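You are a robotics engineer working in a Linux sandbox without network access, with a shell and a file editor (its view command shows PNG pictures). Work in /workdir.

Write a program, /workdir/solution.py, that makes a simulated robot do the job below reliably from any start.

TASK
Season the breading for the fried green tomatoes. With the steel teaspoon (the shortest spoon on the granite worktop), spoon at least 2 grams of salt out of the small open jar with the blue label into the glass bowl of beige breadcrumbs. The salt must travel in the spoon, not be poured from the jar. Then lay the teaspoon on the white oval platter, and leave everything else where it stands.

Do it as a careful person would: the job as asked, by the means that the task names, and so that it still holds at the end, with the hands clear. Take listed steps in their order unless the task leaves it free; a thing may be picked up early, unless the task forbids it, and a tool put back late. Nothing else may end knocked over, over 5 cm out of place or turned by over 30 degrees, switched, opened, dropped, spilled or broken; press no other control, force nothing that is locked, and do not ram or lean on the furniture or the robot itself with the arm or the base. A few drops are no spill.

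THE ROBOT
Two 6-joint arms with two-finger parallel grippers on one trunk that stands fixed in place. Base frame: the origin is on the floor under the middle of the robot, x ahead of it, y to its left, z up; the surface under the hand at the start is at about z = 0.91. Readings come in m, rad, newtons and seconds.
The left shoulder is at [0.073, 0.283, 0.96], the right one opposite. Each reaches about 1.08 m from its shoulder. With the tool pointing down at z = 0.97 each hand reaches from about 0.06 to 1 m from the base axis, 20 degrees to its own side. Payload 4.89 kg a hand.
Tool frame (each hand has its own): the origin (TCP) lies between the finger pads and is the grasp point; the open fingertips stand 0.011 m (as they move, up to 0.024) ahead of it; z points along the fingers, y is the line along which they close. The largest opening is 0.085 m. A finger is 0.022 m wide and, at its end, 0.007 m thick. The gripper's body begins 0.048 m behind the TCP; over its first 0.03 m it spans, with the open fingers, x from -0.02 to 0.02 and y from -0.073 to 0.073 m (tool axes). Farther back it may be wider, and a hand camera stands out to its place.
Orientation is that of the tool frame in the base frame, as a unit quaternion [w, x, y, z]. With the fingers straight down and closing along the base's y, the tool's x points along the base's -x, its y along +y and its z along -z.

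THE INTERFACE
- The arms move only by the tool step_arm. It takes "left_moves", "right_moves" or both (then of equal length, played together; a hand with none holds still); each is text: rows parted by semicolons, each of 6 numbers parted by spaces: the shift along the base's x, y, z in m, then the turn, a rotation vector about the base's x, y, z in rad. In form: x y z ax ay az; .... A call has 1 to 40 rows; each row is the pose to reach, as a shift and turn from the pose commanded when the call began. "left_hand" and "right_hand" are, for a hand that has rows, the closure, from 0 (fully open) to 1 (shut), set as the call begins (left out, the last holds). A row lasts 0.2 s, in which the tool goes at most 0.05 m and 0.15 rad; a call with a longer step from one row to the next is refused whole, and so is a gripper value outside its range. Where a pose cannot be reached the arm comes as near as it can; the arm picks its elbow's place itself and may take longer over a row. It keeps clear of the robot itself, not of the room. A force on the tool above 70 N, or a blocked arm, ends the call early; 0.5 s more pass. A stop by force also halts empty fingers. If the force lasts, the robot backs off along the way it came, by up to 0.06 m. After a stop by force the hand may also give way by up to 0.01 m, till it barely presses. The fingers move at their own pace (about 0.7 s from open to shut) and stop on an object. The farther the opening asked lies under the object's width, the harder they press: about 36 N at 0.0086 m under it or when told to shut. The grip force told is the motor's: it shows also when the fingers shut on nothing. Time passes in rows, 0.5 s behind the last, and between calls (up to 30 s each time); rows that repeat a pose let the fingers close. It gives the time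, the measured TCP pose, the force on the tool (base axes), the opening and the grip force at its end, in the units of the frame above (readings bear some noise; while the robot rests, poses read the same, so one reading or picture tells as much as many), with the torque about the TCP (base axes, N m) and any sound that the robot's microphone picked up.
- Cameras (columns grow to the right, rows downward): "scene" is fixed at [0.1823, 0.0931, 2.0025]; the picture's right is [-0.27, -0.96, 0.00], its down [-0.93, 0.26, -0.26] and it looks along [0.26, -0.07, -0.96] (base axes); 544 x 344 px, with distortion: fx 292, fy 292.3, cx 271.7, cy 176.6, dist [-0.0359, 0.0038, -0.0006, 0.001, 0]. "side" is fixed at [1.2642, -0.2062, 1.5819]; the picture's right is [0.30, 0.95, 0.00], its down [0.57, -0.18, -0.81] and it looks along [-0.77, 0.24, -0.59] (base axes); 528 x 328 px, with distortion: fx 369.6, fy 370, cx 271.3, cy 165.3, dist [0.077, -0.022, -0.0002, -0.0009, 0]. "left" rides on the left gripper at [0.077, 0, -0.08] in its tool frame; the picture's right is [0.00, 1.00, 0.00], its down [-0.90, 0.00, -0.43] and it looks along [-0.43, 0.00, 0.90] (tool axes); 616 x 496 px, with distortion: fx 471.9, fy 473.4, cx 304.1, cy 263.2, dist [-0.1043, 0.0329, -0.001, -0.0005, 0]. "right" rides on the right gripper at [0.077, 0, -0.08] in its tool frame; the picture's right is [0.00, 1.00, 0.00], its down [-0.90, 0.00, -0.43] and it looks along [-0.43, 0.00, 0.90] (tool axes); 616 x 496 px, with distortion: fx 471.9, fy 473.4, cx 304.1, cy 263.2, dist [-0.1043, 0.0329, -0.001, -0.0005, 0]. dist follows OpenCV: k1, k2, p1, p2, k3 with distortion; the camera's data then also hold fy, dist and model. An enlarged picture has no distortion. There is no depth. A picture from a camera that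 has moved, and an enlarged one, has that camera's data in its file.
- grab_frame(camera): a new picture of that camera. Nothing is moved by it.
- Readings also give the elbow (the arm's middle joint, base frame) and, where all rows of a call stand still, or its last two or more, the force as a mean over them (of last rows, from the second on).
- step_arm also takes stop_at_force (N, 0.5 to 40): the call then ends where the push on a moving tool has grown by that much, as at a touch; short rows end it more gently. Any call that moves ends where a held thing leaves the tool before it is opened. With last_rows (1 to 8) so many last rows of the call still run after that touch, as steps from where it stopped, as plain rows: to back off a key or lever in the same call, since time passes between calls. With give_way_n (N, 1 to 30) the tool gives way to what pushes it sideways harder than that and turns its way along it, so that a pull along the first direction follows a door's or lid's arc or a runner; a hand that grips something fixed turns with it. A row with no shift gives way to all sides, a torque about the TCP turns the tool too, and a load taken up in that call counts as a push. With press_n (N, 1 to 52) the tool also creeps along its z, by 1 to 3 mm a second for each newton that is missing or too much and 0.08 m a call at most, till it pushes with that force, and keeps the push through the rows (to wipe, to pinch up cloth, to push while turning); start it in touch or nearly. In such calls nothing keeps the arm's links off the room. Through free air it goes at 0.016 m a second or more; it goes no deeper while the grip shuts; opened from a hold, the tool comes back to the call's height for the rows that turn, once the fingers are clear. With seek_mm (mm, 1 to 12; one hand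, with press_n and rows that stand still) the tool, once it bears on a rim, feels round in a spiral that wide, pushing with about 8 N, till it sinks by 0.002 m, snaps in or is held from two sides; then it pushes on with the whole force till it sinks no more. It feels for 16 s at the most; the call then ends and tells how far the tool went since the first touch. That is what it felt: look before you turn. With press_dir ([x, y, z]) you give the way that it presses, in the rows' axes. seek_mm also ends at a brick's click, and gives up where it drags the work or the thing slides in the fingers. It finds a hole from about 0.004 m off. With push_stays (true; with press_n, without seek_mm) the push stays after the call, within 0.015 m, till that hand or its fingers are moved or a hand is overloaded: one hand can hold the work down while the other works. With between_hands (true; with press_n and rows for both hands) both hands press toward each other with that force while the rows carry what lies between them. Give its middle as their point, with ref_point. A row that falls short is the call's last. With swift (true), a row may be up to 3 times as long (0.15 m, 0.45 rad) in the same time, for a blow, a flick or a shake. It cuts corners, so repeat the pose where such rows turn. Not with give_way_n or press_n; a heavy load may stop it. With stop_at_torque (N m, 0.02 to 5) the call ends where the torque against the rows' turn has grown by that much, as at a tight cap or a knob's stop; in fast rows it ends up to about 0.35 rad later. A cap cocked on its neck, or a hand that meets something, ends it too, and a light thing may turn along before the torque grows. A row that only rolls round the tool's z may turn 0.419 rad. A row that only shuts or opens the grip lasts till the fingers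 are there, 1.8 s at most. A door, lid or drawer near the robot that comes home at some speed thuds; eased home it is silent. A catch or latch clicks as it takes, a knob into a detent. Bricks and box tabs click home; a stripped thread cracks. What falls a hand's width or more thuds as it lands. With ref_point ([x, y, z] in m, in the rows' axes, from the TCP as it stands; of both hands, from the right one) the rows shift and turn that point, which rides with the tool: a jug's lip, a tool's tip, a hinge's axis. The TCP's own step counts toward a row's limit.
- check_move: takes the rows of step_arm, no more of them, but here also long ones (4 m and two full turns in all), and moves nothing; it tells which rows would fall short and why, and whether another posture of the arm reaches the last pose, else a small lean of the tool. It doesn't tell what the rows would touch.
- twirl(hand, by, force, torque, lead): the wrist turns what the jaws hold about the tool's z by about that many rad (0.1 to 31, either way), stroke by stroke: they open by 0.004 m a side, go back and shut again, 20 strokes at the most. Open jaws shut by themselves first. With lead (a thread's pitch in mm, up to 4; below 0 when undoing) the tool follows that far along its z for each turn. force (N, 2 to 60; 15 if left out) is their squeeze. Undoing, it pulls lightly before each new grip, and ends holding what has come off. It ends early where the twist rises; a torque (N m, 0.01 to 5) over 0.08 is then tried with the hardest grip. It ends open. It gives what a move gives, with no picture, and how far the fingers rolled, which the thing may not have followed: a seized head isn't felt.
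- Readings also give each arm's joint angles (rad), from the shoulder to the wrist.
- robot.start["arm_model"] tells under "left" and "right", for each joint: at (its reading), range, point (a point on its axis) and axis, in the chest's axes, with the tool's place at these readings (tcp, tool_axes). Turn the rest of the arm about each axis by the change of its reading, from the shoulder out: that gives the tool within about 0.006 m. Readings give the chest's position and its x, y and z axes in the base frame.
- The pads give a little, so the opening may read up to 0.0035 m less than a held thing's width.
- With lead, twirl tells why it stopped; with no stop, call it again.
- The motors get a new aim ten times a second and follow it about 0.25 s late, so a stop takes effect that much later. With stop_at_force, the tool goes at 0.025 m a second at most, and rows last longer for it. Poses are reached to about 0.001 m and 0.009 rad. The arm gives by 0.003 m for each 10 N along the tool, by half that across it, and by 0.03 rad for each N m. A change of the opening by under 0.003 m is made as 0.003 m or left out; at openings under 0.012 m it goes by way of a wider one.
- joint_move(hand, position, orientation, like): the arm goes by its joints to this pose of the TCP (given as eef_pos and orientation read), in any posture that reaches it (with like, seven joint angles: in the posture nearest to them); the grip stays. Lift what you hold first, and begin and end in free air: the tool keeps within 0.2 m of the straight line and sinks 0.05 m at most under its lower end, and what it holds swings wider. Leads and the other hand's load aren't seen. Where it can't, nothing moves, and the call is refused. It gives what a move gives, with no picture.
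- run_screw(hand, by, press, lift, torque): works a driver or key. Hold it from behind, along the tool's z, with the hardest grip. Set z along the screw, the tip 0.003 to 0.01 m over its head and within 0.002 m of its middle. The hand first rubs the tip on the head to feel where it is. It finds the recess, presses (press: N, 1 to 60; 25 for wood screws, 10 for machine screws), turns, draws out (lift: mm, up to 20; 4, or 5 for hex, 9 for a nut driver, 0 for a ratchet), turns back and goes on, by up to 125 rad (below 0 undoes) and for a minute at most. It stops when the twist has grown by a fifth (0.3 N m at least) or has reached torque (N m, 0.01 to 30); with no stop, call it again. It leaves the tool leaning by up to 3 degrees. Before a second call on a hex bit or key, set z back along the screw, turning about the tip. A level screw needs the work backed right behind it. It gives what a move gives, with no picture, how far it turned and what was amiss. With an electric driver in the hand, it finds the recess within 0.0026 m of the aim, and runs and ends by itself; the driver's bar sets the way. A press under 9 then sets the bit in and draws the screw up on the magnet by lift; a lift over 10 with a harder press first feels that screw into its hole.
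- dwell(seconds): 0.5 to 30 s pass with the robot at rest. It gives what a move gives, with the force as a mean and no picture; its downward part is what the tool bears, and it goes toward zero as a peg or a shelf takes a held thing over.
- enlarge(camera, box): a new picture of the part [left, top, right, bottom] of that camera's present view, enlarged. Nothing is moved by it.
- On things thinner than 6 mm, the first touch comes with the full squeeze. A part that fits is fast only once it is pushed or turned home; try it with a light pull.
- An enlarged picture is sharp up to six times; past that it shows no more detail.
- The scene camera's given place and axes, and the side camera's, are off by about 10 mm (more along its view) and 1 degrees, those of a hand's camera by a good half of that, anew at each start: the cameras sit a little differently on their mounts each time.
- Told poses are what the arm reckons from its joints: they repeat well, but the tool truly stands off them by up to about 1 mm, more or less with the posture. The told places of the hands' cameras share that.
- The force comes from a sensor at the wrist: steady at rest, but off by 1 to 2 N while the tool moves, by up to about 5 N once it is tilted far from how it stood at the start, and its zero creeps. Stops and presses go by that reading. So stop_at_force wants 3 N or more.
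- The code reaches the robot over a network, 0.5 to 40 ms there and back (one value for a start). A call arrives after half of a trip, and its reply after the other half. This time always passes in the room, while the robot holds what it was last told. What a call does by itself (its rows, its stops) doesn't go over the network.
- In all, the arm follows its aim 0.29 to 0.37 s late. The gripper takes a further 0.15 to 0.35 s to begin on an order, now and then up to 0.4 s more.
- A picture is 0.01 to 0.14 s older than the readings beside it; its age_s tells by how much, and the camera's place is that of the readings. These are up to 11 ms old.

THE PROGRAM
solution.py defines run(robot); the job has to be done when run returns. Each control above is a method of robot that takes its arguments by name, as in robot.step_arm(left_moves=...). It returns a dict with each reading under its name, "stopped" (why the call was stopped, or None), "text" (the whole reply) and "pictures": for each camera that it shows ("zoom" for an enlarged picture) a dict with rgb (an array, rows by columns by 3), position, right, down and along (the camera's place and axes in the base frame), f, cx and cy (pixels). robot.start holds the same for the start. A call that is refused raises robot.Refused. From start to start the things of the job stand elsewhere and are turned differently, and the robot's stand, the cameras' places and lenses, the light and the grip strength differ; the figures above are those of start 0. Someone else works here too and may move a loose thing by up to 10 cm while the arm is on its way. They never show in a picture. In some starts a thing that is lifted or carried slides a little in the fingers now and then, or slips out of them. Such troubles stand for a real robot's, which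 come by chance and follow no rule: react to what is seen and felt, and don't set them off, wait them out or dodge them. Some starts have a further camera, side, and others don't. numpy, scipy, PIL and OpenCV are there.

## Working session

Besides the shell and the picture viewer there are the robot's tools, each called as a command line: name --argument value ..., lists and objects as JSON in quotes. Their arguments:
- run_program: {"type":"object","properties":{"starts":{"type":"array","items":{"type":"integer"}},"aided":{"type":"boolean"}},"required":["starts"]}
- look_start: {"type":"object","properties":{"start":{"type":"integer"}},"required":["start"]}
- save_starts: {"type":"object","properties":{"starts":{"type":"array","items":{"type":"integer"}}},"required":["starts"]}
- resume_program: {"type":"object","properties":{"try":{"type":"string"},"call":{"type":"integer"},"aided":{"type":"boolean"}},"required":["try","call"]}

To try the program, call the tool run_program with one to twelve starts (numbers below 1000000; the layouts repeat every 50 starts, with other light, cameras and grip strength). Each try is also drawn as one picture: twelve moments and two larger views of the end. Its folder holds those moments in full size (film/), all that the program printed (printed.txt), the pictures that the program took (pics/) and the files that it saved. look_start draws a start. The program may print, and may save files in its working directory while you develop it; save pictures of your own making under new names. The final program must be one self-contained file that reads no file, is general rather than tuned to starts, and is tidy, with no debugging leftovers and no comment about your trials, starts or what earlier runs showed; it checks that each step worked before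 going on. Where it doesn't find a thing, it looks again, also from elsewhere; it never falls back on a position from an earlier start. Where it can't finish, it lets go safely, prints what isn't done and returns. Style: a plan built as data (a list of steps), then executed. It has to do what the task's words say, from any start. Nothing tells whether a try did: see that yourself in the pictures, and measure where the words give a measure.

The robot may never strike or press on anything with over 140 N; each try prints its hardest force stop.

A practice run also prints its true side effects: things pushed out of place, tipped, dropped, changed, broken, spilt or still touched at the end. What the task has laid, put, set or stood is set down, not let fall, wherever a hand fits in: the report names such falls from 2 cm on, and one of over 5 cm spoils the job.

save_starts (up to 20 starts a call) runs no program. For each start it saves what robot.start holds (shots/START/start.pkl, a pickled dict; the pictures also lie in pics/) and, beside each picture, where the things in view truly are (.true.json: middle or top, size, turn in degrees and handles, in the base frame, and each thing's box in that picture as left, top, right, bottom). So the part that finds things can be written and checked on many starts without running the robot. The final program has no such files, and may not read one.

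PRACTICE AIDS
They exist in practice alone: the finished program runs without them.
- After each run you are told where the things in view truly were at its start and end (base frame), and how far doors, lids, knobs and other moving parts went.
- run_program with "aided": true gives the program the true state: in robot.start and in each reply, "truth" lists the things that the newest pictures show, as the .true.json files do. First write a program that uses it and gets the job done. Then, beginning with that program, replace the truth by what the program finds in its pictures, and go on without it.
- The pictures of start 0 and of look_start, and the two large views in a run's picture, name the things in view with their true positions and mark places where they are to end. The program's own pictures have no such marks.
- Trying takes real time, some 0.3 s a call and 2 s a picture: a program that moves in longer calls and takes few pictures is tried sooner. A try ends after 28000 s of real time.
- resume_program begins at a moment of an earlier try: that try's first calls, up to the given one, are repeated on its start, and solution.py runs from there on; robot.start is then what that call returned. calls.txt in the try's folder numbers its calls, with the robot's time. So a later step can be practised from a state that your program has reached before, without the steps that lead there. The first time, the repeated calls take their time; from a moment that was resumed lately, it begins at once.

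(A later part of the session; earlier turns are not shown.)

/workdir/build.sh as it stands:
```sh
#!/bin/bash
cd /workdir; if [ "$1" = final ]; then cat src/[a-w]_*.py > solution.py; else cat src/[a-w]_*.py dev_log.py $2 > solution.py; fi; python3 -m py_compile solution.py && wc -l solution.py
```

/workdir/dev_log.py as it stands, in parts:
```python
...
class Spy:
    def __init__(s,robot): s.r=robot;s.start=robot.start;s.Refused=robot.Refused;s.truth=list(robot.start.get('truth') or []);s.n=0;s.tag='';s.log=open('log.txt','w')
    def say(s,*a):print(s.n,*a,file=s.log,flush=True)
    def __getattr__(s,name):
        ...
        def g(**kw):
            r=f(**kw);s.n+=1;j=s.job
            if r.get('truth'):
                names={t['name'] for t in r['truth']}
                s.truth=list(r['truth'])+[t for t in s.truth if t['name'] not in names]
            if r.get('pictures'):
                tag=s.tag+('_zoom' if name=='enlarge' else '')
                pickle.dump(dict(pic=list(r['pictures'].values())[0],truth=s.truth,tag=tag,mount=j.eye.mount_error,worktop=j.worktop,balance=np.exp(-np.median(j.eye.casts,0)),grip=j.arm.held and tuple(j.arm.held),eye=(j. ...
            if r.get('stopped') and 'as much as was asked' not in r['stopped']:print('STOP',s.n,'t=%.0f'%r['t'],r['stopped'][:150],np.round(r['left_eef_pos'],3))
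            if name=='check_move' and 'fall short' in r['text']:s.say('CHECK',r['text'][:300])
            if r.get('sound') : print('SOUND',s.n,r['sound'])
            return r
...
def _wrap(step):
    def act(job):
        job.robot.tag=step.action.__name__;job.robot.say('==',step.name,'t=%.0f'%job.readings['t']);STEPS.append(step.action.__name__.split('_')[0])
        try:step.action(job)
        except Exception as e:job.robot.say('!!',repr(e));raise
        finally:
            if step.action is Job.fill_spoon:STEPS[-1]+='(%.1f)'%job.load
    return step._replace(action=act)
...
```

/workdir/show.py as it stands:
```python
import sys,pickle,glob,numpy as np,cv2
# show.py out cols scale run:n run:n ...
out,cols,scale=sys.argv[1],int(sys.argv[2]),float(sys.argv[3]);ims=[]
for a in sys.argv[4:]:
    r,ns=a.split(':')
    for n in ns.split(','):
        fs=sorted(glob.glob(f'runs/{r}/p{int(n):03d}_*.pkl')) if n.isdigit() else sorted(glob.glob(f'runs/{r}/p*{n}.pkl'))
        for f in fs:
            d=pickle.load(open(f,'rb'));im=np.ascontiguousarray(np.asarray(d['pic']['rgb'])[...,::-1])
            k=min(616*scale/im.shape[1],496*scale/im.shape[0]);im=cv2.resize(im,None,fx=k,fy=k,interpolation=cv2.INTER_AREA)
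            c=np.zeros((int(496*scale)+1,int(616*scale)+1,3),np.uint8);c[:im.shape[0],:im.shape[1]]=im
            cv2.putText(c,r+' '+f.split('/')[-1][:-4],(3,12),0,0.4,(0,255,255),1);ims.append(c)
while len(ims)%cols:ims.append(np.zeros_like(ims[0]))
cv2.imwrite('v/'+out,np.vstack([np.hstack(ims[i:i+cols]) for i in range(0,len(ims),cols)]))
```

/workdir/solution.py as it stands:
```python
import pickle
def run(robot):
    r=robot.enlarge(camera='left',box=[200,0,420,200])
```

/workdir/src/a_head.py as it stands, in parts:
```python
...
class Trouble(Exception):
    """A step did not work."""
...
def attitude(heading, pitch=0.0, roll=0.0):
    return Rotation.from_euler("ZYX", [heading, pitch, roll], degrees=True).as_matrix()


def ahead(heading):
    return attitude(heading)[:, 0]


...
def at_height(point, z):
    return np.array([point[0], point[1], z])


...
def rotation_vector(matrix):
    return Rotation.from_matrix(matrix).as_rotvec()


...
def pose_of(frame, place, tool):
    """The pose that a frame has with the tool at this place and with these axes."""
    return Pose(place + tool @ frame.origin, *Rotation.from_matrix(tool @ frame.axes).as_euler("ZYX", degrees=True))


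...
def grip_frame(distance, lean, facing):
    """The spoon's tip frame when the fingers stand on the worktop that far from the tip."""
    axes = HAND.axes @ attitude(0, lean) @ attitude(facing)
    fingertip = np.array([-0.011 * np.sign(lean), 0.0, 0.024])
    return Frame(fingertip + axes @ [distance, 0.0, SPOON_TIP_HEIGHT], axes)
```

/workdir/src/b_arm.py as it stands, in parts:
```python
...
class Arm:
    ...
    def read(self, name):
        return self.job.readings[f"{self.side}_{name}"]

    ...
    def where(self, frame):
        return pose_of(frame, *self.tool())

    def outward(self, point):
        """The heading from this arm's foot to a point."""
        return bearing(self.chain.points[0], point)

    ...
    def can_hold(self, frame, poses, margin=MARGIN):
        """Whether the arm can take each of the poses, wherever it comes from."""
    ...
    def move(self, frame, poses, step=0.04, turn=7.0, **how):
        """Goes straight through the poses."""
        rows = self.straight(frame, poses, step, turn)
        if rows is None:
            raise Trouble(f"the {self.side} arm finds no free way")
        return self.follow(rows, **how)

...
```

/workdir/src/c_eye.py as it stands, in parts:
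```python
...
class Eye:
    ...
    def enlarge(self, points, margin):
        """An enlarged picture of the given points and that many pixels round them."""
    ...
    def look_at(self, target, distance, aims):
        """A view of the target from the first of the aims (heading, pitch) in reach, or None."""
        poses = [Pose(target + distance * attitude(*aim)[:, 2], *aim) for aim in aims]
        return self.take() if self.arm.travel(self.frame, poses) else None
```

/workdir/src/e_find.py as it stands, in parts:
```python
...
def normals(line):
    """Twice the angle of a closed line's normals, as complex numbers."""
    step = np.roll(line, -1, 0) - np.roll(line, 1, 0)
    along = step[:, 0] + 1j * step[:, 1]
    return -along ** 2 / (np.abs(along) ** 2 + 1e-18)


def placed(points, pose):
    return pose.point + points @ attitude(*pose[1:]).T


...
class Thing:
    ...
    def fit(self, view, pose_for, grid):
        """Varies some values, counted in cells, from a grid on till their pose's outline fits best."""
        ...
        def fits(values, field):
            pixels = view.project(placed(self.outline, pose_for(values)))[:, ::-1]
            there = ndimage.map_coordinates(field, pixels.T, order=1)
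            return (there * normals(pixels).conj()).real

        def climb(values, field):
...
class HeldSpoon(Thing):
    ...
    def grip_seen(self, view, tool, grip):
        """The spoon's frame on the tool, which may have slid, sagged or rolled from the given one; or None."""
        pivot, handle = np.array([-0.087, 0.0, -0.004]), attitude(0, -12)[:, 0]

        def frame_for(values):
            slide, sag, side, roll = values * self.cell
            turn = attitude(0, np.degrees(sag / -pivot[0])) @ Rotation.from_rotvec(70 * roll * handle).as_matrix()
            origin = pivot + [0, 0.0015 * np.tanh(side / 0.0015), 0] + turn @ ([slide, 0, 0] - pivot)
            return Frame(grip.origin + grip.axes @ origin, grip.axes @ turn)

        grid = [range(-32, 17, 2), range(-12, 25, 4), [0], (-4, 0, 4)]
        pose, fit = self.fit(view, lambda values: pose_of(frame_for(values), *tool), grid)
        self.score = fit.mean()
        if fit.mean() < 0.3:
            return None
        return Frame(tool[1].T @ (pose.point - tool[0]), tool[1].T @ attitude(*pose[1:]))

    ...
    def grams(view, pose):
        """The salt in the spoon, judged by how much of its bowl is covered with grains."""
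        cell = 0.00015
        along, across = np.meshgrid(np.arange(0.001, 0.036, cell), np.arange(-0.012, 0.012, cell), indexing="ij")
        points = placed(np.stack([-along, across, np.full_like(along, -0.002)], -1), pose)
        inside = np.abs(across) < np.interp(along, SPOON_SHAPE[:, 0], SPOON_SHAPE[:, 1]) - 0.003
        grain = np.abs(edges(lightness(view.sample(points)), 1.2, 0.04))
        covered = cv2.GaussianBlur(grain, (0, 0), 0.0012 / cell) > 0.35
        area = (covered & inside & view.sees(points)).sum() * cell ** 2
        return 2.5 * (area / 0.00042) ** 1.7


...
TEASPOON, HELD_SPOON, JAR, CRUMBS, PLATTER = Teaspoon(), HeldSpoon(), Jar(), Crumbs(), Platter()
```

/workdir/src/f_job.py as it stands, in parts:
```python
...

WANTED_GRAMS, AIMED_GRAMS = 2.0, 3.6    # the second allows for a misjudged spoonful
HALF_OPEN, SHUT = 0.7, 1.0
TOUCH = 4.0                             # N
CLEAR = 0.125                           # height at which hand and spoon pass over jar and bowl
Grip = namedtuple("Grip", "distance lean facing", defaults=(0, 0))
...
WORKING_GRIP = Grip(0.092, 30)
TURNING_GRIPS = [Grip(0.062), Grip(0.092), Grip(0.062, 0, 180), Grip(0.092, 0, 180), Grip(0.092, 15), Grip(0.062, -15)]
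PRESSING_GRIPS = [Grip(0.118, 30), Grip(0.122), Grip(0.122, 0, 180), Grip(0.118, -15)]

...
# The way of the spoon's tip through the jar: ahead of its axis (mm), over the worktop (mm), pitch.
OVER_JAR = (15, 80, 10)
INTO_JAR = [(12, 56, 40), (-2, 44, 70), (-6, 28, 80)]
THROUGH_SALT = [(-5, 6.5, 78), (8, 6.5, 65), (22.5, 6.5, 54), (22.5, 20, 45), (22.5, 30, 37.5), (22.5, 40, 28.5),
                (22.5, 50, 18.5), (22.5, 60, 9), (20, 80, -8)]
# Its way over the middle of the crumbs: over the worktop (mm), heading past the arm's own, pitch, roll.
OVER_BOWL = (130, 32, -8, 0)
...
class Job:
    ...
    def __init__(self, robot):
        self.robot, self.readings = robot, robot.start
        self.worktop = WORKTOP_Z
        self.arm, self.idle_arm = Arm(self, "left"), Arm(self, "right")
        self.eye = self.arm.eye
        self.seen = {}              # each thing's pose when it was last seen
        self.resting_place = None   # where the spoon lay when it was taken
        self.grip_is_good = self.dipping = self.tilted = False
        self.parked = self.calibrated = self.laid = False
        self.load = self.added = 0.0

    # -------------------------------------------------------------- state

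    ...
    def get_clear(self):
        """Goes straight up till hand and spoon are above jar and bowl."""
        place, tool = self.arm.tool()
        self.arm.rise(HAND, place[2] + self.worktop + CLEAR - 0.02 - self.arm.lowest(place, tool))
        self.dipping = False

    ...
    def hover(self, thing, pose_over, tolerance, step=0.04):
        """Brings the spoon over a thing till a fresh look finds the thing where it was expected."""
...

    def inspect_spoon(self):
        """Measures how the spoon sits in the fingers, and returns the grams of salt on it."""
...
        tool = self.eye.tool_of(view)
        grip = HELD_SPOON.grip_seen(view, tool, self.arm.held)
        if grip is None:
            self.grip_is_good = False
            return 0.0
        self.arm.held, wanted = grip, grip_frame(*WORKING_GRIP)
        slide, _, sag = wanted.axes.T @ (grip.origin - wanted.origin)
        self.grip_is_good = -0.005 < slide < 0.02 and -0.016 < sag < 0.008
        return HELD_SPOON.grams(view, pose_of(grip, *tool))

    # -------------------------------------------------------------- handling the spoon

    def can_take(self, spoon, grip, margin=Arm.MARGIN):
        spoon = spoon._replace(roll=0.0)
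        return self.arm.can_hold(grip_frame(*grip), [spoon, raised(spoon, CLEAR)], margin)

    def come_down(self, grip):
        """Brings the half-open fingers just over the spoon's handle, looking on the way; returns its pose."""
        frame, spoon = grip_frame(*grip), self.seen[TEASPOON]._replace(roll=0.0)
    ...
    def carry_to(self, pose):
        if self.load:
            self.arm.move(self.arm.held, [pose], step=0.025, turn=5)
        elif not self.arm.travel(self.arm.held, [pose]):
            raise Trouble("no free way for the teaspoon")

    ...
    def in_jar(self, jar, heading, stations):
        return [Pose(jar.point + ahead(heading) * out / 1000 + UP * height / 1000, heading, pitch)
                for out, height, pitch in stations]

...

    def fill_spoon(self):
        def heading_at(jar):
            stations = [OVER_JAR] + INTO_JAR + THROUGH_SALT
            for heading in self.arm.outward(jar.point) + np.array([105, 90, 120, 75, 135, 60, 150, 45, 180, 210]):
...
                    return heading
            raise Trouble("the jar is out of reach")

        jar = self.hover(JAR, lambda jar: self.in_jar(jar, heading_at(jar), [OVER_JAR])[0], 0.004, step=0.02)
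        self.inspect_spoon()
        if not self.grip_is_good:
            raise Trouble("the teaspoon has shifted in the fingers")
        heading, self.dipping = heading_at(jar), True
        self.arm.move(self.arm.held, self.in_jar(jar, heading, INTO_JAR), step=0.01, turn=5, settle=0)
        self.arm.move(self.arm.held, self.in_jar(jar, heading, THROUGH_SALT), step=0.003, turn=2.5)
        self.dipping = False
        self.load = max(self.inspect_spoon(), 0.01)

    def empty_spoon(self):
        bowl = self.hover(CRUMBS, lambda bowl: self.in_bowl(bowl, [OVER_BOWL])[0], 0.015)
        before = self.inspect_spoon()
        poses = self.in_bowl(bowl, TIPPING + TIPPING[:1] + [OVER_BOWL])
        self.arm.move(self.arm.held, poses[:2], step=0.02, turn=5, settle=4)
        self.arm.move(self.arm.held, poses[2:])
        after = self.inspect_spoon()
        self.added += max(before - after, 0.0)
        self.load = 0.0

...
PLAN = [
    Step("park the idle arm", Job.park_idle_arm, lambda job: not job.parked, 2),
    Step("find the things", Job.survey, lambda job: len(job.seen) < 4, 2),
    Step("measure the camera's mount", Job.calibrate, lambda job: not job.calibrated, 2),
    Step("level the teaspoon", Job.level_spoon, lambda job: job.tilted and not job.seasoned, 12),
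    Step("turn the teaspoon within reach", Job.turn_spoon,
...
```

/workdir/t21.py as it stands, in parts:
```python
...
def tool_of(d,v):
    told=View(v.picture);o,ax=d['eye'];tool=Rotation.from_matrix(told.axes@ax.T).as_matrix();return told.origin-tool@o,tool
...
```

```bash
cd /workdir && python3 - <<'E'
def sub(p,a,b):
    s=open(p).read();assert s.count(a)==1,(p,a,s.count(a));open(p,'w').write(s.replace(a,b))
p='src/f_job.py';s=open(p).read()
a=s.index('    def inspect_spoon');b=s.index('    # -------------------------------------------------------------- handling')
s=s[:a]+'''    def inspect_spoon(self):
        """Measures how the spoon sits in the fingers, and returns the grams of salt on it."""
        view = self.eye.enlarge(placed(HELD_SPOON.outline, self.arm.where(self.arm.held)), 45)
        tool, wanted = self.eye.tool_of(view), grip_frame(*WORKING_GRIP)
        grip = HELD_SPOON.grip_seen(view, tool, wanted) if self.arm.read("gripper_width") > ON_EDGE else None
        if grip is None:
            self.grip_is_good = False
            return 0.0
        self.arm.held = grip
        slide, _, sag = wanted.axes.T @ (grip.origin - wanted.origin)
        roll = np.degrees(rotation_vector(wanted.axes.T @ grip.axes)[0])
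        self.grip_is_good = -0.005 < slide < 0.02 and -0.016 < sag < 0.008 and abs(roll) < 10
        return HELD_SPOON.grams(view, pose_of(grip, *tool))

'''+s[b:]
a=s.index('    def fill_spoon');b=s.index('    def empty_spoon')
s=s[:a]+'''    def scooping_heading(self, jar):
        """A heading in reach, and another one each time, because a stroke leaves a hollow behind."""
        stations = [OVER_JAR] + INTO_JAR + THROUGH_SALT
        for turn in sorted(range(60, 211, 15), key=lambda turn: abs(turn - SCOOPING_TURNS[self.strokes % 3])):
            heading = self.arm.outward(jar.point) + turn
            if self.arm.can_hold(self.arm.held, self.in_jar(jar, heading, stations), margin=-0.01):
                return heading
        raise Trouble("the jar is out of reach")

    def beside_jar(self, jar):
        """Where the camera sees the jar and the spoon side by side."""
        heading = self.scooping_heading(jar)
        return Pose(jar.point + attitude(heading) @ BESIDE_JAR, heading)

    def fill_spoon(self):
        jar = self.hover(JAR, self.beside_jar, 0.004, step=0.02)
        self.inspect_spoon()
        if not self.grip_is_good:
            raise Trouble("the teaspoon has shifted in the fingers")
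        heading, beside, self.dipping = self.scooping_heading(jar), self.beside_jar(jar), True
        self.arm.move(self.arm.held, self.in_jar(jar, heading, [OVER_JAR] + INTO_JAR), step=0.012, turn=5, settle=0)
        self.strokes += 1
        self.arm.move(self.arm.held, self.in_jar(jar, heading, THROUGH_SALT), step=0.003, turn=2.5, settle=0)
        self.dipping, self.load = False, 0.01
        self.carry_to(beside._replace(pitch=THROUGH_SALT[-1][2]))
        self.load += self.inspect_spoon()

'''+s[b:]
open(p,'w').write(s)
sub(p,'''OVER_JAR = (15, 80, 10)
''','''OVER_JAR = (15, 80, 10)
''')
sub(p,'''# Its way over the middle''','''BESIDE_JAR = np.array([0.035, 0.056, 0.085])
SCOOPING_TURNS = (105, 165, 75)         # of one stroke after another, from the arm's own heading
# Its way over the middle''')
sub(p,'''TOUCH = 4.0  ''','''ON_EDGE = 0.0038                        # a smaller opening means that the spoon has rolled on its side
TOUCH = 4.0  ''')
sub(p,'''        self.load = self.added = 0.0
''','''        self.load = self.added = 0.0
        self.strokes = 0
''')
sub(p,"[Grip(0.062), Grip(0.092), Grip(0.062, 0, 180), Grip(0.092, 0, 180), Grip(0.092, 15), Grip(0.062, -15)]","[Grip(0.092), Grip(0.092, 0, 180), Grip(0.092, 15), Grip(0.092, -15), Grip(0.07), Grip(0.07, 0, 180)]")
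sub('src/e_find.py','''        if fit.mean() < 0.3:''','''        if fit.mean() < 0.55:''')
E
cat > exp_count.py <<'E'
def spread(job):
    g=job.inspect_spoon();k=job.strokes-1;pl=job.seen[PLATTER];h=job.arm.outward(pl.point)+90
    spot=pl.point+ahead(pl.heading)*(-0.09,0.09,-0.03,0.03)[k]*np.sign(ahead(pl.heading)[1])
    job.get_clear();job.carry_to(Pose(spot+UP*0.125,h,-8));job.arm.move(job.arm.held,[Pose(spot+UP*0.035-ahead(h+90)*0.04,h,-8)],0.02);g2=job.inspect_spoon()
    job.arm.move(job.arm.held,[Pose(spot+UP*0.02-ahead(h+90)*0.04,h,15),Pose(spot+UP*0.014+ahead(h+90)*0.04,h,65)],0.002,1.5)
    job.load=0;job.get_clear();print('est',g,g2,job.inspect_spoon())
    job.robot.tag='count%d'%k
    job.eye.look_at(pl.point+ahead(pl.heading)*0,0.40,[(h+a,0) for a in (0,-20,20)])
    for x in (100,240,380):
        for y in (170,260):job.robot.enlarge(camera='left',box=[x-20,y-10,x+160,y+135])
    if k==3:job.added=9;job.laid=True;job.arm.held=None
PLAN[:]=[_wrap(s._replace(action=spread)) if 'empty' in s.name else s for s in PLAN]
E
./build.sh dev exp_count.py
```

```text
1208 solution.py
```

run_program --starts '[13]' --aided true

```text
start 13: the program ran to its end; ended at 303 s after 248 calls; force stops 0; side effects: something was spilt; picture: runs/021_start13/film.png
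truly, at the start (base frame, m): teaspoon middle [0.298, -0.11, 0.917], turned 166.0 degrees; salt jar middle [0.461, -0.049, 0.942], turned -34.0 degrees; crumb bowl middle [0.821, 0.134, 0.956], turned -90.0 degrees; serving platter middle [0.289, 0.223, 0.924], turned 87.0 degrees; salt jar cap middle [0.57, -0.2, 0.918], turned -90.0 degrees; green tomato slice middle [0.544, 0.353, 0.92], turned -121.0 degrees; green tomato slice middle [0.554, 0.274, 0.92], turned -168.0 degrees; green tomato slice middle [0.543, 0.194, 0.92], turned 145.0 degrees; baking tray middle [0.591, 0.224, 0.922], turned -92.0 degrees; paper towel middle [0.591, 0.223, 0.914], its own corners [[0.484, 0.402, 0.915], [0.474, 0.05, 0.914], [0.698, 0.044, 0.914], [0.708, 0.396, 0.914]], 100% lying open; glass lid middle [0.82, -0.237, 1.093], turned -109.0 degrees; green tomato slice middle [0.653, 0.343, 0.92], turned 51.0 degrees; green tomato slice middle [0.663, 0.257, 0.92], turned 4.0 degrees; green tomato slice middle [0.55, 0.109, 0.92], turned 98.0 degrees; electric skillet middle [0.818, -0.231, 0.992], turned -90.0 degrees; green tomato slice middle [0.666, 0.185, 0.921], turned -43.0 degrees
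truly, at the end (base frame, m): teaspoon middle [0.297, -0.113, 0.917], turned 166.0 degrees; salt jar middle [0.461, -0.049, 0.942], turned -34.0 degrees; crumb bowl middle [0.821, 0.134, 0.956], turned -90.0 degrees; serving platter middle [0.289, 0.223, 0.924], turned 87.0 degrees; salt jar cap middle [0.57, -0.2, 0.918], turned -90.0 degrees; green tomato slice middle [0.55, 0.109, 0.92], turned 98.0 degrees; green tomato slice middle [0.543, 0.194, 0.92], turned 145.0 degrees; green tomato slice middle [0.656, 0.109, 0.92], turned -90.0 degrees; paper towel middle [0.591, 0.223, 0.914], its own corners [[0.484, 0.402, 0.915], [0.474, 0.05, 0.914], [0.698, 0.044, 0.914], [0.708, 0.396, 0.914]], 100% lying open; baking tray middle [0.591, 0.224, 0.922], turned -92.0 degrees
est 0.0 3.734777501392183 0.09650033612149647
While trying to level the teaspoon: the teaspoon was not to be seen from close by.
While trying to empty the teaspoon over the breadcrumbs: the left arm finds no free way.
While trying to empty the teaspoon over the breadcrumbs: the left arm finds no free way.
While trying to empty the teaspoon over the breadcrumbs: the left arm finds no free way.
While trying to empty the teaspoon over the breadcrumbs: the left arm finds no free way.
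While trying to empty the teaspoon over the breadcrumbs: the left arm finds no free way.
While trying to empty the teaspoon over the breadcrumbs: the left arm finds no free way.
While trying to empty the teaspoon over the breadcrumbs: the left arm finds no free way.
While trying to empty the teaspoon over the breadcrumbs: the left arm finds no free way.
While trying to empty the teaspoon over the breadcrumbs: the left arm finds no free way.
Giving up: could not empty the teaspoon over the breadcrumbs.
About 0.0 g of salt went into the breadcrumbs.
Not done: that is less than 2 g.
Not done: the teaspoon is not on the platter.
take fill(0.0) spread put level level take fill(4.7) spread spread spread spread spread spread spread spread spread
```

```bash
cd /workdir && cat > lg.sh <<'E'
#!/bin/bash
# lg.sh run [from] [lines]
grep -v "None $" runs/$1/log.txt | awk -v f=${2:-27} '$1>=f' | head -${3:-60} | cut -c1-170 | sed 's/ the teaspoon//; s/notice //; s/ jar \[.*//'
E
chmod +x lg.sh; ./lg.sh 021_start13 27 42; ls runs/021_start13 | grep -E "^p0[4-9]|^p1[0-4]" | tr '\n' ' '; python3 show.py a.png 5 0.6 021_start13:fill_spoon 021_start13:fill_spoon_held_zoom 021_start13:level_spoon 021_start13:count0
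```

```text
33 teaspoon ([0.226, -0.093, 0.92], 167) [-4.0, 1.1, 0.6, 'tilt', 0, -18]
33 == measure the camera's mount t=60
45 == take t=75
48 teaspoon ([0.23, -0.093, 0.92], 166) [-0.5, -0.6, -0.2, 'tilt', 0, -6]
51 teaspoon ([0.23, -0.094, 0.92], 166) [-0.3, -0.7, -0.1, 'tilt', 0, -4]
61 held [-0.3 -0.6  0.2] score 0.71 g 0.94 w 0.0072 37.0 err [ 0.2 -0.7 -0.8] tilt 0 vs -0.2
61 == fill with salt t=95
66 salt jar ([0.46, -0.05, 0.91], 0) [-0.6, -0.7]
67 held [ 0.1 -0.6 -0.5] score 0.82 g 0.49 w 0.0072 37.1 err [ 0.9 -0.3 -0.8] tilt 3 vs 0.6
75 held [ 0.1 -0.6 -0.5] score 0.53 g 0.00 w 0.0072 36.8 err [ 0.5  0.4 -1. ] tilt 8 vs -7.6
75 == empty over the breadcrumbs t=120
76 held [ 0.1 -0.6 -0.5] score 0.54 g 0.00 w 0.0072 36.8 err [ 0.5  0.4 -1. ] tilt 8 vs -7.6
83 held [-0.6  0.1  8.5] score 0.64 g 3.73 w 0.0072 37.1 err [ 0.5 -0.2  0.3] tilt 16 vs -14.1
90 held [-1.1  0.2  9.2] score 0.68 g 0.10 w 0.0072 36.5 err [0.5 0.9 0.2] tilt 64 vs 64.5
99 == put down for a new grip t=150
108 == level t=164
111 teaspoon ([0.23, -0.094, 0.92], 165) [-0.5, -0.6, -0.5, 'tilt', 0, -3]
120 teaspoon ([0.23, -0.093, 0.92], 166) [-0.5, 0.0, -0.5, 'tilt', 0, -4]
120 !! Trouble('the teaspoon was not to be seen from close by')
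120 == level t=174
123 teaspoon ([0.23, -0.094, 0.92], 166) [-0.7, -0.3, -0.5, 'tilt', 0, -2]
126 teaspoon ([0.23, -0.094, 0.92], 165) [-0.4, -0.4, -0.5, 'tilt', 0, -3]
133 == take t=192
138 teaspoon ([0.23, -0.094, 0.92], 166) [-0.5, -0.5, -0.5, 'tilt', 0, -4]
141 teaspoon ([0.23, -0.094, 0.92], 166) [-0.6, -0.3, -0.4, 'tilt', 0, -4]
151 held [-0.7 -0.5 -0.4] score 0.70 g 0.93 w 0.0072 36.4 err [-0.  -0.5 -0.7] tilt 0 vs -0.0
151 == fill with salt t=209
156 salt jar ([0.461, -0.049, 0.91], 0) [0.2, -0.1]
157 held [-0.5 -0.6 -0.8] score 0.84 g 1.07 w 0.0072 36.7 err [ 0.6 -0.4 -1.6] tilt 2 vs 0.5
165 held [-0.4 -0.5 -0.8] score 0.72 g 4.68 w 0.0072 37.1 err [-0.  -0.3 -1. ] tilt 9 vs -7.9
165 == empty over the breadcrumbs t=232
166 held [-0.5 -0.5 -0.7] score 0.71 g 4.62 w 0.0072 37.1 err [ 0.1 -0.3 -1. ] tilt 9 vs -8.0
173 held [ -0.6  -0.2 -12. ] score 0.61 g 3.78 w 0.0072 37.0 err [ 0.8  0.3 -1.5] tilt 5 vs -0.6
173 !! Trouble('the left arm finds no free way')
173 == empty over the breadcrumbs t=241
174 held [ -0.7  -0.2 -11.8] score 0.61 g 3.97 w 0.0072 37.0 err [ 0.9  0.3 -1.5] tilt 5 vs -0.8
181 held [ -3.2  -0.3 -25.6] score 0.60 g 4.30 w 0.0072 37.0 err [ 1.2  0.4 -1.2] tilt 3 vs 1.2
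181 !! Trouble('the left arm finds no free way')
181 == empty over the breadcrumbs t=246
182 held [ -3.2  -0.3 -25.3] score 0.61 g 4.35 w 0.0072 37.0 err [ 1.4  0.4 -1.2] tilt 3 vs 1.0
189 held [ -3.2  -0.3 -25.3] score 0.40 g 0.00 w 0.0072 36.8 err [ 0.5  0.4 -5. ] tilt 3 vs -7.9
189 !! Trouble('the left arm finds no free way')
p042_calibrate.pkl p045_calibrate.pkl p048_take_spoon.pkl p051_take_spoon.pkl p061_take_spoon_held_zoom.pkl p066_fill_spoon.pkl p067_fill_spoon_held_zoom.pkl p075_fill_spoon_held_zoom.pkl p076_spread_held_zoom.pkl p083_spread_held_zoom.pkl p090_spread_held_zoom.pkl p093_count0.pkl p094_count0_zoom.pkl p095_count0_zoom.pkl p096_count0_zoom.pkl p097_count0_zoom.pkl p098_count0_zoom.pkl p099_count0_zoom.pkl p111_level_spoon.pkl p114_level_spoon.pkl p119_level_spoon.pkl p120_level_spoon_zoom.pkl p123_level_spoon.pkl p126_level_spoon.pkl p138_take_spoon.pkl p141_take_spoon.pkl 
```

View /workdir/v/a.png

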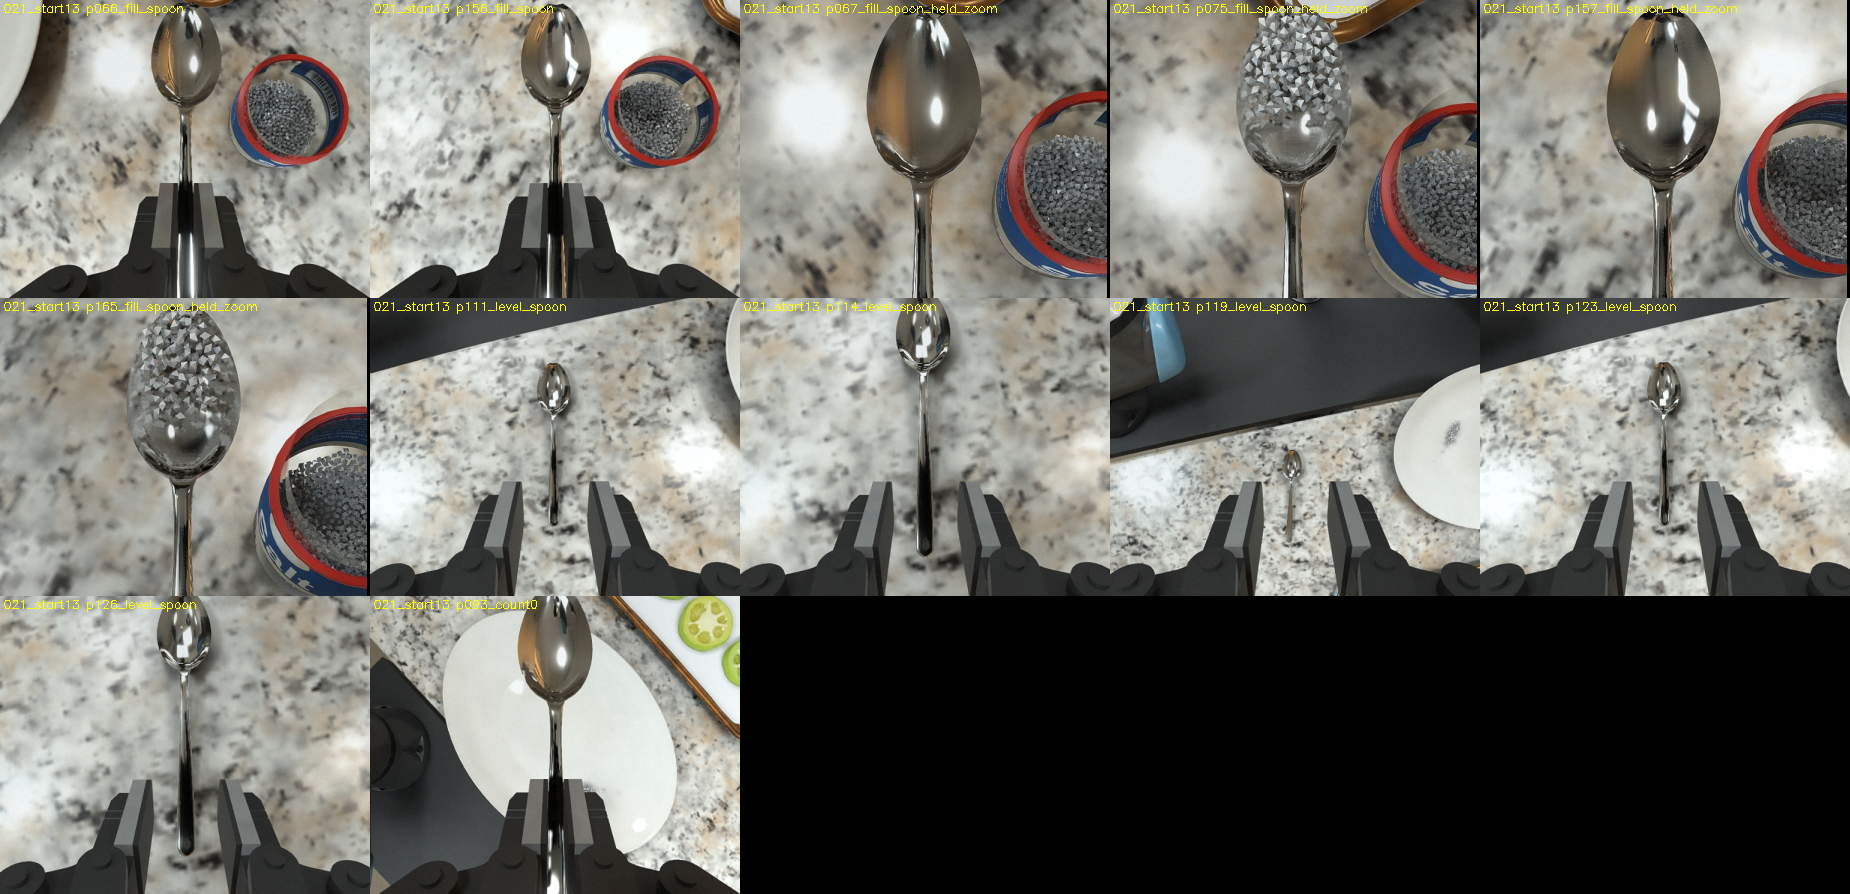

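```bash
cd /workdir && python3 - <<'E'
def sub(p,a,b):
    s=open(p).read();assert s.count(a)==1,(p,a,s.count(a));open(p,'w').write(s.replace(a,b))
p='src/e_find.py'
sub(p,'''            there = ndimage.map_coordinates(field, pixels.T, order=1)
            return (there * normals(pixels).conj()).real
''','''            there = ndimage.map_coordinates(field, pixels.T, order=1)
            return (there * normals(pixels).conj()).real
''')
sub(p,"if fit.mean() < 0.55:","if fit.mean() < 0.48:")
sub('src/f_job.py','PRESSING_GRIPS = [Grip(0.118, 30), Grip(0.122), Grip(0.122, 0, 180), Grip(0.118, -15)]','PRESSING_GRIPS = [Grip(0.115, 15), Grip(0.12), Grip(0.12, 0, 180), Grip(0.115, -15)]')
E
cat > exp_count.py <<'E'
def spread(job):
    k=job.strokes-1;jar=job.seen[JAR];h=job.arm.outward(jar.point)+105
    spot=at_height(job.resting_place.point-ahead(job.resting_place.heading)*0.07,job.worktop)+[0.1*0,-0.07,0]
    job.get_clear();job.carry_to(Pose(spot+UP*0.125,h,-8));g=job.inspect_spoon()
    job.arm.move(job.arm.held,[Pose(spot+UP*0.05,h,5),Pose(spot+UP*0.02,h,65)],0.02,5,settle=4)
    job.load=0;job.get_clear();print('est',round(g,2),round(job.inspect_spoon(),2))
    if k==2:job.added=9;job.laid=True;job.arm.held=None
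PLAN[:]=[_wrap(s._replace(action=spread)) if 'empty' in s.name else s for s in PLAN]
E
./build.sh dev exp_count.py
```

```text
1204 solution.py
```

run_program --starts '[13,0,2]' --aided true

```text
start 13: the program ran to its end; ended at 220 s after 142 calls; force stops 0; side effects: spilled 8 ml or g; teaspoon is still touched; something was spilt; picture: runs/022_start13/film.png
truly, at the start (base frame, m): teaspoon middle [0.298, -0.11, 0.917], turned 166.0 degrees; salt jar middle [0.461, -0.049, 0.942], turned -34.0 degrees; crumb bowl middle [0.821, 0.134, 0.956], turned -90.0 degrees; serving platter middle [0.289, 0.223, 0.924], turned 87.0 degrees; salt jar cap middle [0.57, -0.2, 0.918], turned -90.0 degrees; green tomato slice middle [0.544, 0.353, 0.92], turned -121.0 degrees; green tomato slice middle [0.554, 0.274, 0.92], turned -168.0 degrees; green tomato slice middle [0.543, 0.194, 0.92], turned 145.0 degrees; baking tray middle [0.591, 0.224, 0.922], turned -92.0 degrees; paper towel middle [0.591, 0.223, 0.914], its own corners [[0.484, 0.402, 0.915], [0.474, 0.05, 0.914], [0.698, 0.044, 0.914], [0.708, 0.396, 0.914]], 100% lying open; glass lid middle [0.82, -0.237, 1.093], turned -109.0 degrees; green tomato slice middle [0.653, 0.343, 0.92], turned 51.0 degrees; green tomato slice middle [0.663, 0.257, 0.92], turned 4.0 degrees; green tomato slice middle [0.55, 0.109, 0.92], turned 98.0 degrees; electric skillet middle [0.818, -0.231, 0.992], turned -90.0 degrees; green tomato slice middle [0.666, 0.185, 0.921], turned -43.0 degrees
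truly, at the end (base frame, m): teaspoon middle [0.28, -0.206, 1.077], turned 56.0 degrees; salt jar middle [0.461, -0.047, 0.942], turned -33.0 degrees; crumb bowl middle [0.821, 0.134, 0.956], turned -90.0 degrees; serving platter middle [0.289, 0.223, 0.924], turned 87.0 degrees; salt jar cap middle [0.57, -0.2, 0.918], turned -90.0 degrees; green tomato slice middle [0.55, 0.109, 0.92], turned 98.0 degrees
est 4.47 0.35
est 3.62 0.32
est 3.26 0.35
About 9.0 g of salt went into the breadcrumbs.
The teaspoon lies on the platter.
take fill(4.0) spread fill(4.5) spread fill(2.6) spread

start 0: the program ran to its end; ended at 169 s after 128 calls; force stops 0; side effects: something was spilt; picture: runs/022_start0/film.png
truly, at the start (base frame, m): teaspoon middle [0.299, -0.152, 0.917], turned -45.0 degrees; salt jar middle [0.372, 0.016, 0.942], turned 170.0 degrees; crumb bowl middle [0.821, 0.134, 0.956], turned -90.0 degrees; serving platter middle [0.32, 0.25, 0.924], turned -90.0 degrees; green tomato slice middle [0.544, 0.353, 0.92], turned -121.0 degrees; green tomato slice middle [0.554, 0.274, 0.92], turned -168.0 degrees; green tomato slice middle [0.543, 0.194, 0.92], turned 145.0 degrees; baking tray middle [0.591, 0.224, 0.922], turned -92.0 degrees; paper towel middle [0.591, 0.223, 0.914], its own corners [[0.484, 0.402, 0.915], [0.474, 0.05, 0.914], [0.698, 0.044, 0.914], [0.708, 0.396, 0.914]], 100% lying open; green tomato slice middle [0.653, 0.343, 0.92], turned 51.0 degrees; salt jar cap middle [0.57, -0.2, 0.918], turned -90.0 degrees; green tomato slice middle [0.663, 0.257, 0.92], turned 4.0 degrees; green tomato slice middle [0.55, 0.109, 0.92], turned 98.0 degrees; green tomato slice middle [0.666, 0.185, 0.921], turned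 -43.0 degrees; dredging fork middle [0.505, 0.6, 0.921], turned -86.0 degrees; green tomato slice middle [0.656, 0.109, 0.92], turned -90.0 degrees
truly, at the end (base frame, m): teaspoon middle [0.293, -0.145, 0.917], turned -47.0 degrees; salt jar middle [0.372, 0.016, 0.942], turned 170.0 degrees; crumb bowl middle [0.821, 0.134, 0.956], turned -90.0 degrees; serving platter middle [0.32, 0.25, 0.924], turned -90.0 degrees; salt jar cap middle [0.57, -0.2, 0.918], turned -90.0 degrees; green tomato slice middle [0.55, 0.109, 0.92], turned 98.0 degrees; green tomato slice middle [0.543, 0.194, 0.92], turned 145.0 degrees
While trying to fill the teaspoon with salt: the teaspoon has shifted in the fingers.
While trying to empty the teaspoon over the breadcrumbs: the left arm finds no free way.
While trying to empty the teaspoon over the breadcrumbs: the left arm finds no free way.
While trying to empty the teaspoon over the breadcrumbs: the left arm finds no free way.
While trying to empty the teaspoon over the breadcrumbs: the left arm finds no free way.
While trying to empty the teaspoon over the breadcrumbs: the left arm finds no free way.
While trying to empty the teaspoon over the breadcrumbs: the left arm finds no free way.
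While trying to empty the teaspoon over the breadcrumbs: the left arm finds no free way.
While trying to empty the teaspoon over the breadcrumbs: the left arm finds no free way.
While trying to empty the teaspoon over the breadcrumbs: the left arm finds no free way.
While trying to empty the teaspoon over the breadcrumbs: the left arm finds no free way.
Giving up: could not empty the teaspoon over the breadcrumbs.
About 0.0 g of salt went into the breadcrumbs.
Not done: that is less than 2 g.
Not done: the teaspoon is not on the platter.
take fill(0.0) put level take fill(3.6) spread spread spread spread spread spread spread spread spread spread

start 2: the program ran to its end; ended at 108 s after 69 calls; force stops 0; side effects: spilled 3 ml or g; something was spilt; picture: runs/022_start2/film.png
truly, at the start (base frame, m): teaspoon middle [0.402, -0.3, 0.917], turned 15.0 degrees; salt jar middle [0.474, -0.079, 0.942], turned 144.0 degrees; crumb bowl middle [0.871, 0.084, 0.956], turned -90.0 degrees; serving platter middle [0.37, 0.2, 0.924], turned -90.0 degrees; salt jar cap middle [0.62, -0.25, 0.918], turned -90.0 degrees; glass lid middle [0.87, -0.287, 1.093], turned -109.0 degrees; electric skillet middle [0.868, -0.281, 0.992], turned -90.0 degrees; green tomato slice middle [0.6, 0.059, 0.92], turned 98.0 degrees; bamboo board middle [0.845, -0.294, 0.919], turned -90.0 degrees; green tomato slice middle [0.706, 0.059, 0.92], turned -90.0 degrees; green tomato slice middle [0.593, 0.144, 0.92], turned 145.0 degrees; dial thermometer middle [0.943, -0.209, 1.029], turned 169.0 degrees; green tomato slice middle [0.604, 0.224, 0.92], turned -168.0 degrees; baking tray middle [0.641, 0.174, 0.922], turned -92.0 degrees; paper towel middle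 [0.641, 0.173, 0.914], its own corners [[0.534, 0.352, 0.915], [0.524, 0.0, 0.914], [0.748, -0.006, 0.914], [0.758, 0.346, 0.914]], 100% lying open; green tomato slice middle [0.594, 0.303, 0.92], turned -121.0 degrees
truly, at the end (base frame, m): teaspoon middle [0.401, -0.3, 0.917], turned 16.0 degrees; salt jar middle [0.474, -0.079, 0.942], turned 145.0 degrees; crumb bowl middle [0.871, 0.084, 0.956], turned -90.0 degrees; serving platter middle [0.37, 0.2, 0.924], turned -90.0 degrees; salt jar cap middle [0.62, -0.25, 0.918], turned -90.0 degrees; green tomato slice middle [0.6, 0.059, 0.92], turned 98.0 degrees
While trying to empty the teaspoon over the breadcrumbs: the left arm finds no free way.
While trying to empty the teaspoon over the breadcrumbs: the left arm finds no free way.
While trying to empty the teaspoon over the breadcrumbs: the left arm finds no free way.
While trying to empty the teaspoon over the breadcrumbs: the left arm finds no free way.
While trying to empty the teaspoon over the breadcrumbs: the left arm finds no free way.
While trying to empty the teaspoon over the breadcrumbs: the left arm finds no free way.
While trying to empty the teaspoon over the breadcrumbs: the left arm finds no free way.
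While trying to empty the teaspoon over the breadcrumbs: the left arm finds no free way.
While trying to empty the teaspoon over the breadcrumbs: the left arm finds no free way.
While trying to empty the teaspoon over the breadcrumbs: the left arm finds no free way.
Giving up: could not empty the teaspoon over the breadcrumbs.
About 0.0 g of salt went into the breadcrumbs.
Not done: that is less than 2 g.
Not done: the teaspoon is not on the platter.
take fill(3.3) spread spread spread spread spread spread spread spread spread spread
```

```bash
cd /workdir; ./lg.sh 022_start0 27 28; ./lg.sh 022_start2 40 10; ./lg.sh 022_start13 55 40 | grep -E "held|salt jar"
```

```text
28 == take t=45
32 teaspoon ([0.347, -0.202, 0.92], 313) [0.8, 0.9, -2.2, 'tilt', 0, -9]
35 teaspoon ([0.348, -0.202, 0.92], 314) [0.1, 0.3, -1.2, 'tilt', 0, 6]
45 held [-1.6  0.1 -7.5] score 0.81 g 0.37 w 0.0073 35.9 err [-0.4 -0.5 -1. ] tilt 4 vs 5.1
45 == fill with salt t=73
50 salt jar ([0.371, 0.015, 0.91], 0) [-0.6, -0.8]
51 held [ -9.2   0.1 -12.4] score 0.80 g 0.53 w 0.0069 35.2 err [ 0.1 -0.7 -2.5] tilt 4 vs 4.3
51 !! Trouble('the teaspoon has shifted in the fingers')
51 == put down for a new grip t=79
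62 == level t=94
65 teaspoon ([0.344, -0.202, 0.92], 313) [-0.6, -0.5, -1.0, 'tilt', 5, 12]
68 teaspoon ([0.344, -0.201, 0.92], 313) [-0.8, -0.5, -0.7, 'tilt', 5, 5]
75 == take t=109
80 teaspoon ([0.344, -0.201, 0.92], 312) [0.5, 1.0, -2.2, 'tilt', 0, -10]
83 teaspoon ([0.345, -0.201, 0.92], 313) [0.1, 0.3, -1.3, 'tilt', 0, 3]
93 held [ 0.8 -0.3 -1.7] score 0.81 g 0.42 w 0.0073 35.8 err [-0.4 -0.  -1. ] tilt 1 vs 1.4
93 == fill with salt t=128
98 salt jar ([0.371, 0.015, 0.91], 0) [-0.7, -0.7]
99 held [ 0.6  0.2 -3.8] score 0.76 g 0.55 w 0.0073 35.7 err [ 0.2 -0.  -0.8] tilt 6 vs 1.5
107 held [ 0.4  0.2 -3.5] score 0.67 g 3.59 w 0.0073 35.6 err [ 0.4 -0.  -1. ] tilt 10 vs -8.4
107 == empty over the breadcrumbs t=153
110 CHECK left hand would fall short: row 13 (row 13: the arm would meet the robot's body; short by 0.014 m and 0.0 rad; no clear posture reaches the last pose from here;
110 !! Trouble('the left arm finds no free way')
110 == empty over the breadcrumbs t=154
111 CHECK left hand would fall short: row 13 (row 13: the arm would meet the robot's body; short by 0.014 m and 0.0 rad; no clear posture reaches the last pose from here;
111 !! Trouble('the left arm finds no free way')
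111 == empty over the breadcrumbs t=154
112 CHECK left hand would fall short: row 13 (row 13: the arm would meet the robot's body; short by 0.014 m and 0.0 rad; no clear posture reaches the last pose from here;
44 held [ 1.1 -0.6 -3. ] score 0.82 g 0.41 w 0.0072 38.2 err [ 0.   0.3 -0. ] tilt 1 vs 1.9
44 == fill with salt t=71
49 salt jar ([0.473, -0.078, 0.91], 0) [-0.8, 0.6]
50 held [ 0.9 -0.4 -2.9] score 0.89 g 0.67 w 0.0072 38.0 err [-0.2 -0.3 -0.4] tilt 2 vs -0.3
58 held [ 0.7 -0.3 -6.2] score 0.52 g 3.33 w 0.0072 37.8 err [-0.1 -0.3  0.3] tilt 10 vs -6.0
58 == empty over the breadcrumbs t=94
60 !! Trouble('the left arm finds no free way')
60 == empty over the breadcrumbs t=96
60 !! Trouble('the left arm finds no free way')
60 == empty over the breadcrumbs t=96
70 held [-0.6 -0.1 -0.8] score 0.70 g 0.94 w 0.0072 36.9 err [-0.2 -0.2 -0.7] tilt 0 vs 0.6
75 salt jar ([0.461, -0.049, 0.91], 0) [-0.2, -0.0]
76 held [-0.3 -0.2 -1.5] score 0.80 g 0.49 w 0.0072 36.6 err [ 1.1 -0.1 -0.7] tilt 1 vs 0.3
84 held [-0.2 -0.8 -4.7] score 0.52 g 3.99 w 0.0072 36.8 err [ 0.4 -0.1 -0.1] tilt 9 vs -5.9
89 held [-0.3 -0.4 -1.9] score 0.59 g 4.47 w 0.0072 36.6 err [ 0.9 -0.2 -0.8] tilt 12 vs -9.9
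94 held [-0.5 -0.4 -1.2] score 0.85 g 0.35 w 0.0072 37.3 err [ 0.2 -0.1 -0.1] tilt 64 vs 64.7
99 salt jar ([0.461, -0.048, 0.91], 0) [-1.1, -0.2]
100 held [-0.4 -0.4 -1.1] score 0.81 g 1.19 w 0.0072 36.9 err [ 0.  -0.4 -0.9] tilt 2 vs -0.3
108 held [-0.4 -0.6 -2.5] score 0.64 g 4.51 w 0.0072 36.6 err [ 0.6 -0.3 -0.7] tilt 9 vs -6.9
113 held [-0.3 -0.4 -4.6] score 0.56 g 3.62 w 0.0072 37.1 err [ 0.2 -0.5 -0.5] tilt 10 vs -6.4
118 held [-0.5 -0.4 -1.6] score 0.83 g 0.32 w 0.0072 36.8 err [ 0.5  0.  -0.8] tilt 62 vs 62.9
123 salt jar ([0.461, -0.048, 0.91], 0) [-0.2, -0.6]
124 held [-0.4 -0.3 -1.3] score 0.67 g 0.27 w 0.0072 37.0 err [ 0.5  0.8 -1.3] tilt 2 vs 0.1
132 held [-0.5 -0.5 -1.3] score 0.59 g 2.57 w 0.0072 36.4 err [ 0.5  0.7 -1.1] tilt 9 vs -8.0
137 held [-0.1 -0.4 -2.6] score 0.67 g 3.26 w 0.0072 36.4 err [ 0.6 -0.3 -0.7] tilt 9 vs -7.0
142 held [-0.5 -0.3 -1.6] score 0.84 g 0.35 w 0.0072 36.7 err [ 0.2  0.1 -0.4] tilt 64 vs 64.3
```

```bash
cd /workdir && python3 - <<'E'
def sub(p,a,b):
    s=open(p).read();assert s.count(a)==1,(p,a,s.count(a));open(p,'w').write(s.replace(a,b))
sub('src/e_find.py','return 2.5 * (area / 0.00042) ** 1.7','return 1.9 * (area / 0.00042) ** 1.7')
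sub('src/f_job.py','WANTED_GRAMS, AIMED_GRAMS = 2.0, 3.6 ','WANTED_GRAMS, AIMED_GRAMS = 2.0, 3.3 ')
sub('dev_log.py',"""            if r.get('sound')""","""            if name=='step_arm' and j.arm.held:print(s.n,'t=%.1f'%r['t'],s.tag,r['left_gripper_width'],r['left_grip_force'],np.round(r['left_eef_pos'],3),r['left_force'],file=s.w,flush=True)
            if r.get('sound')""")
sub('dev_log.py',"s.log=open('log.txt','w')","s.log=open('log.txt','w');s.w=open('w.txt','w')")
E
./build.sh
```

```text
1197 solution.py
```

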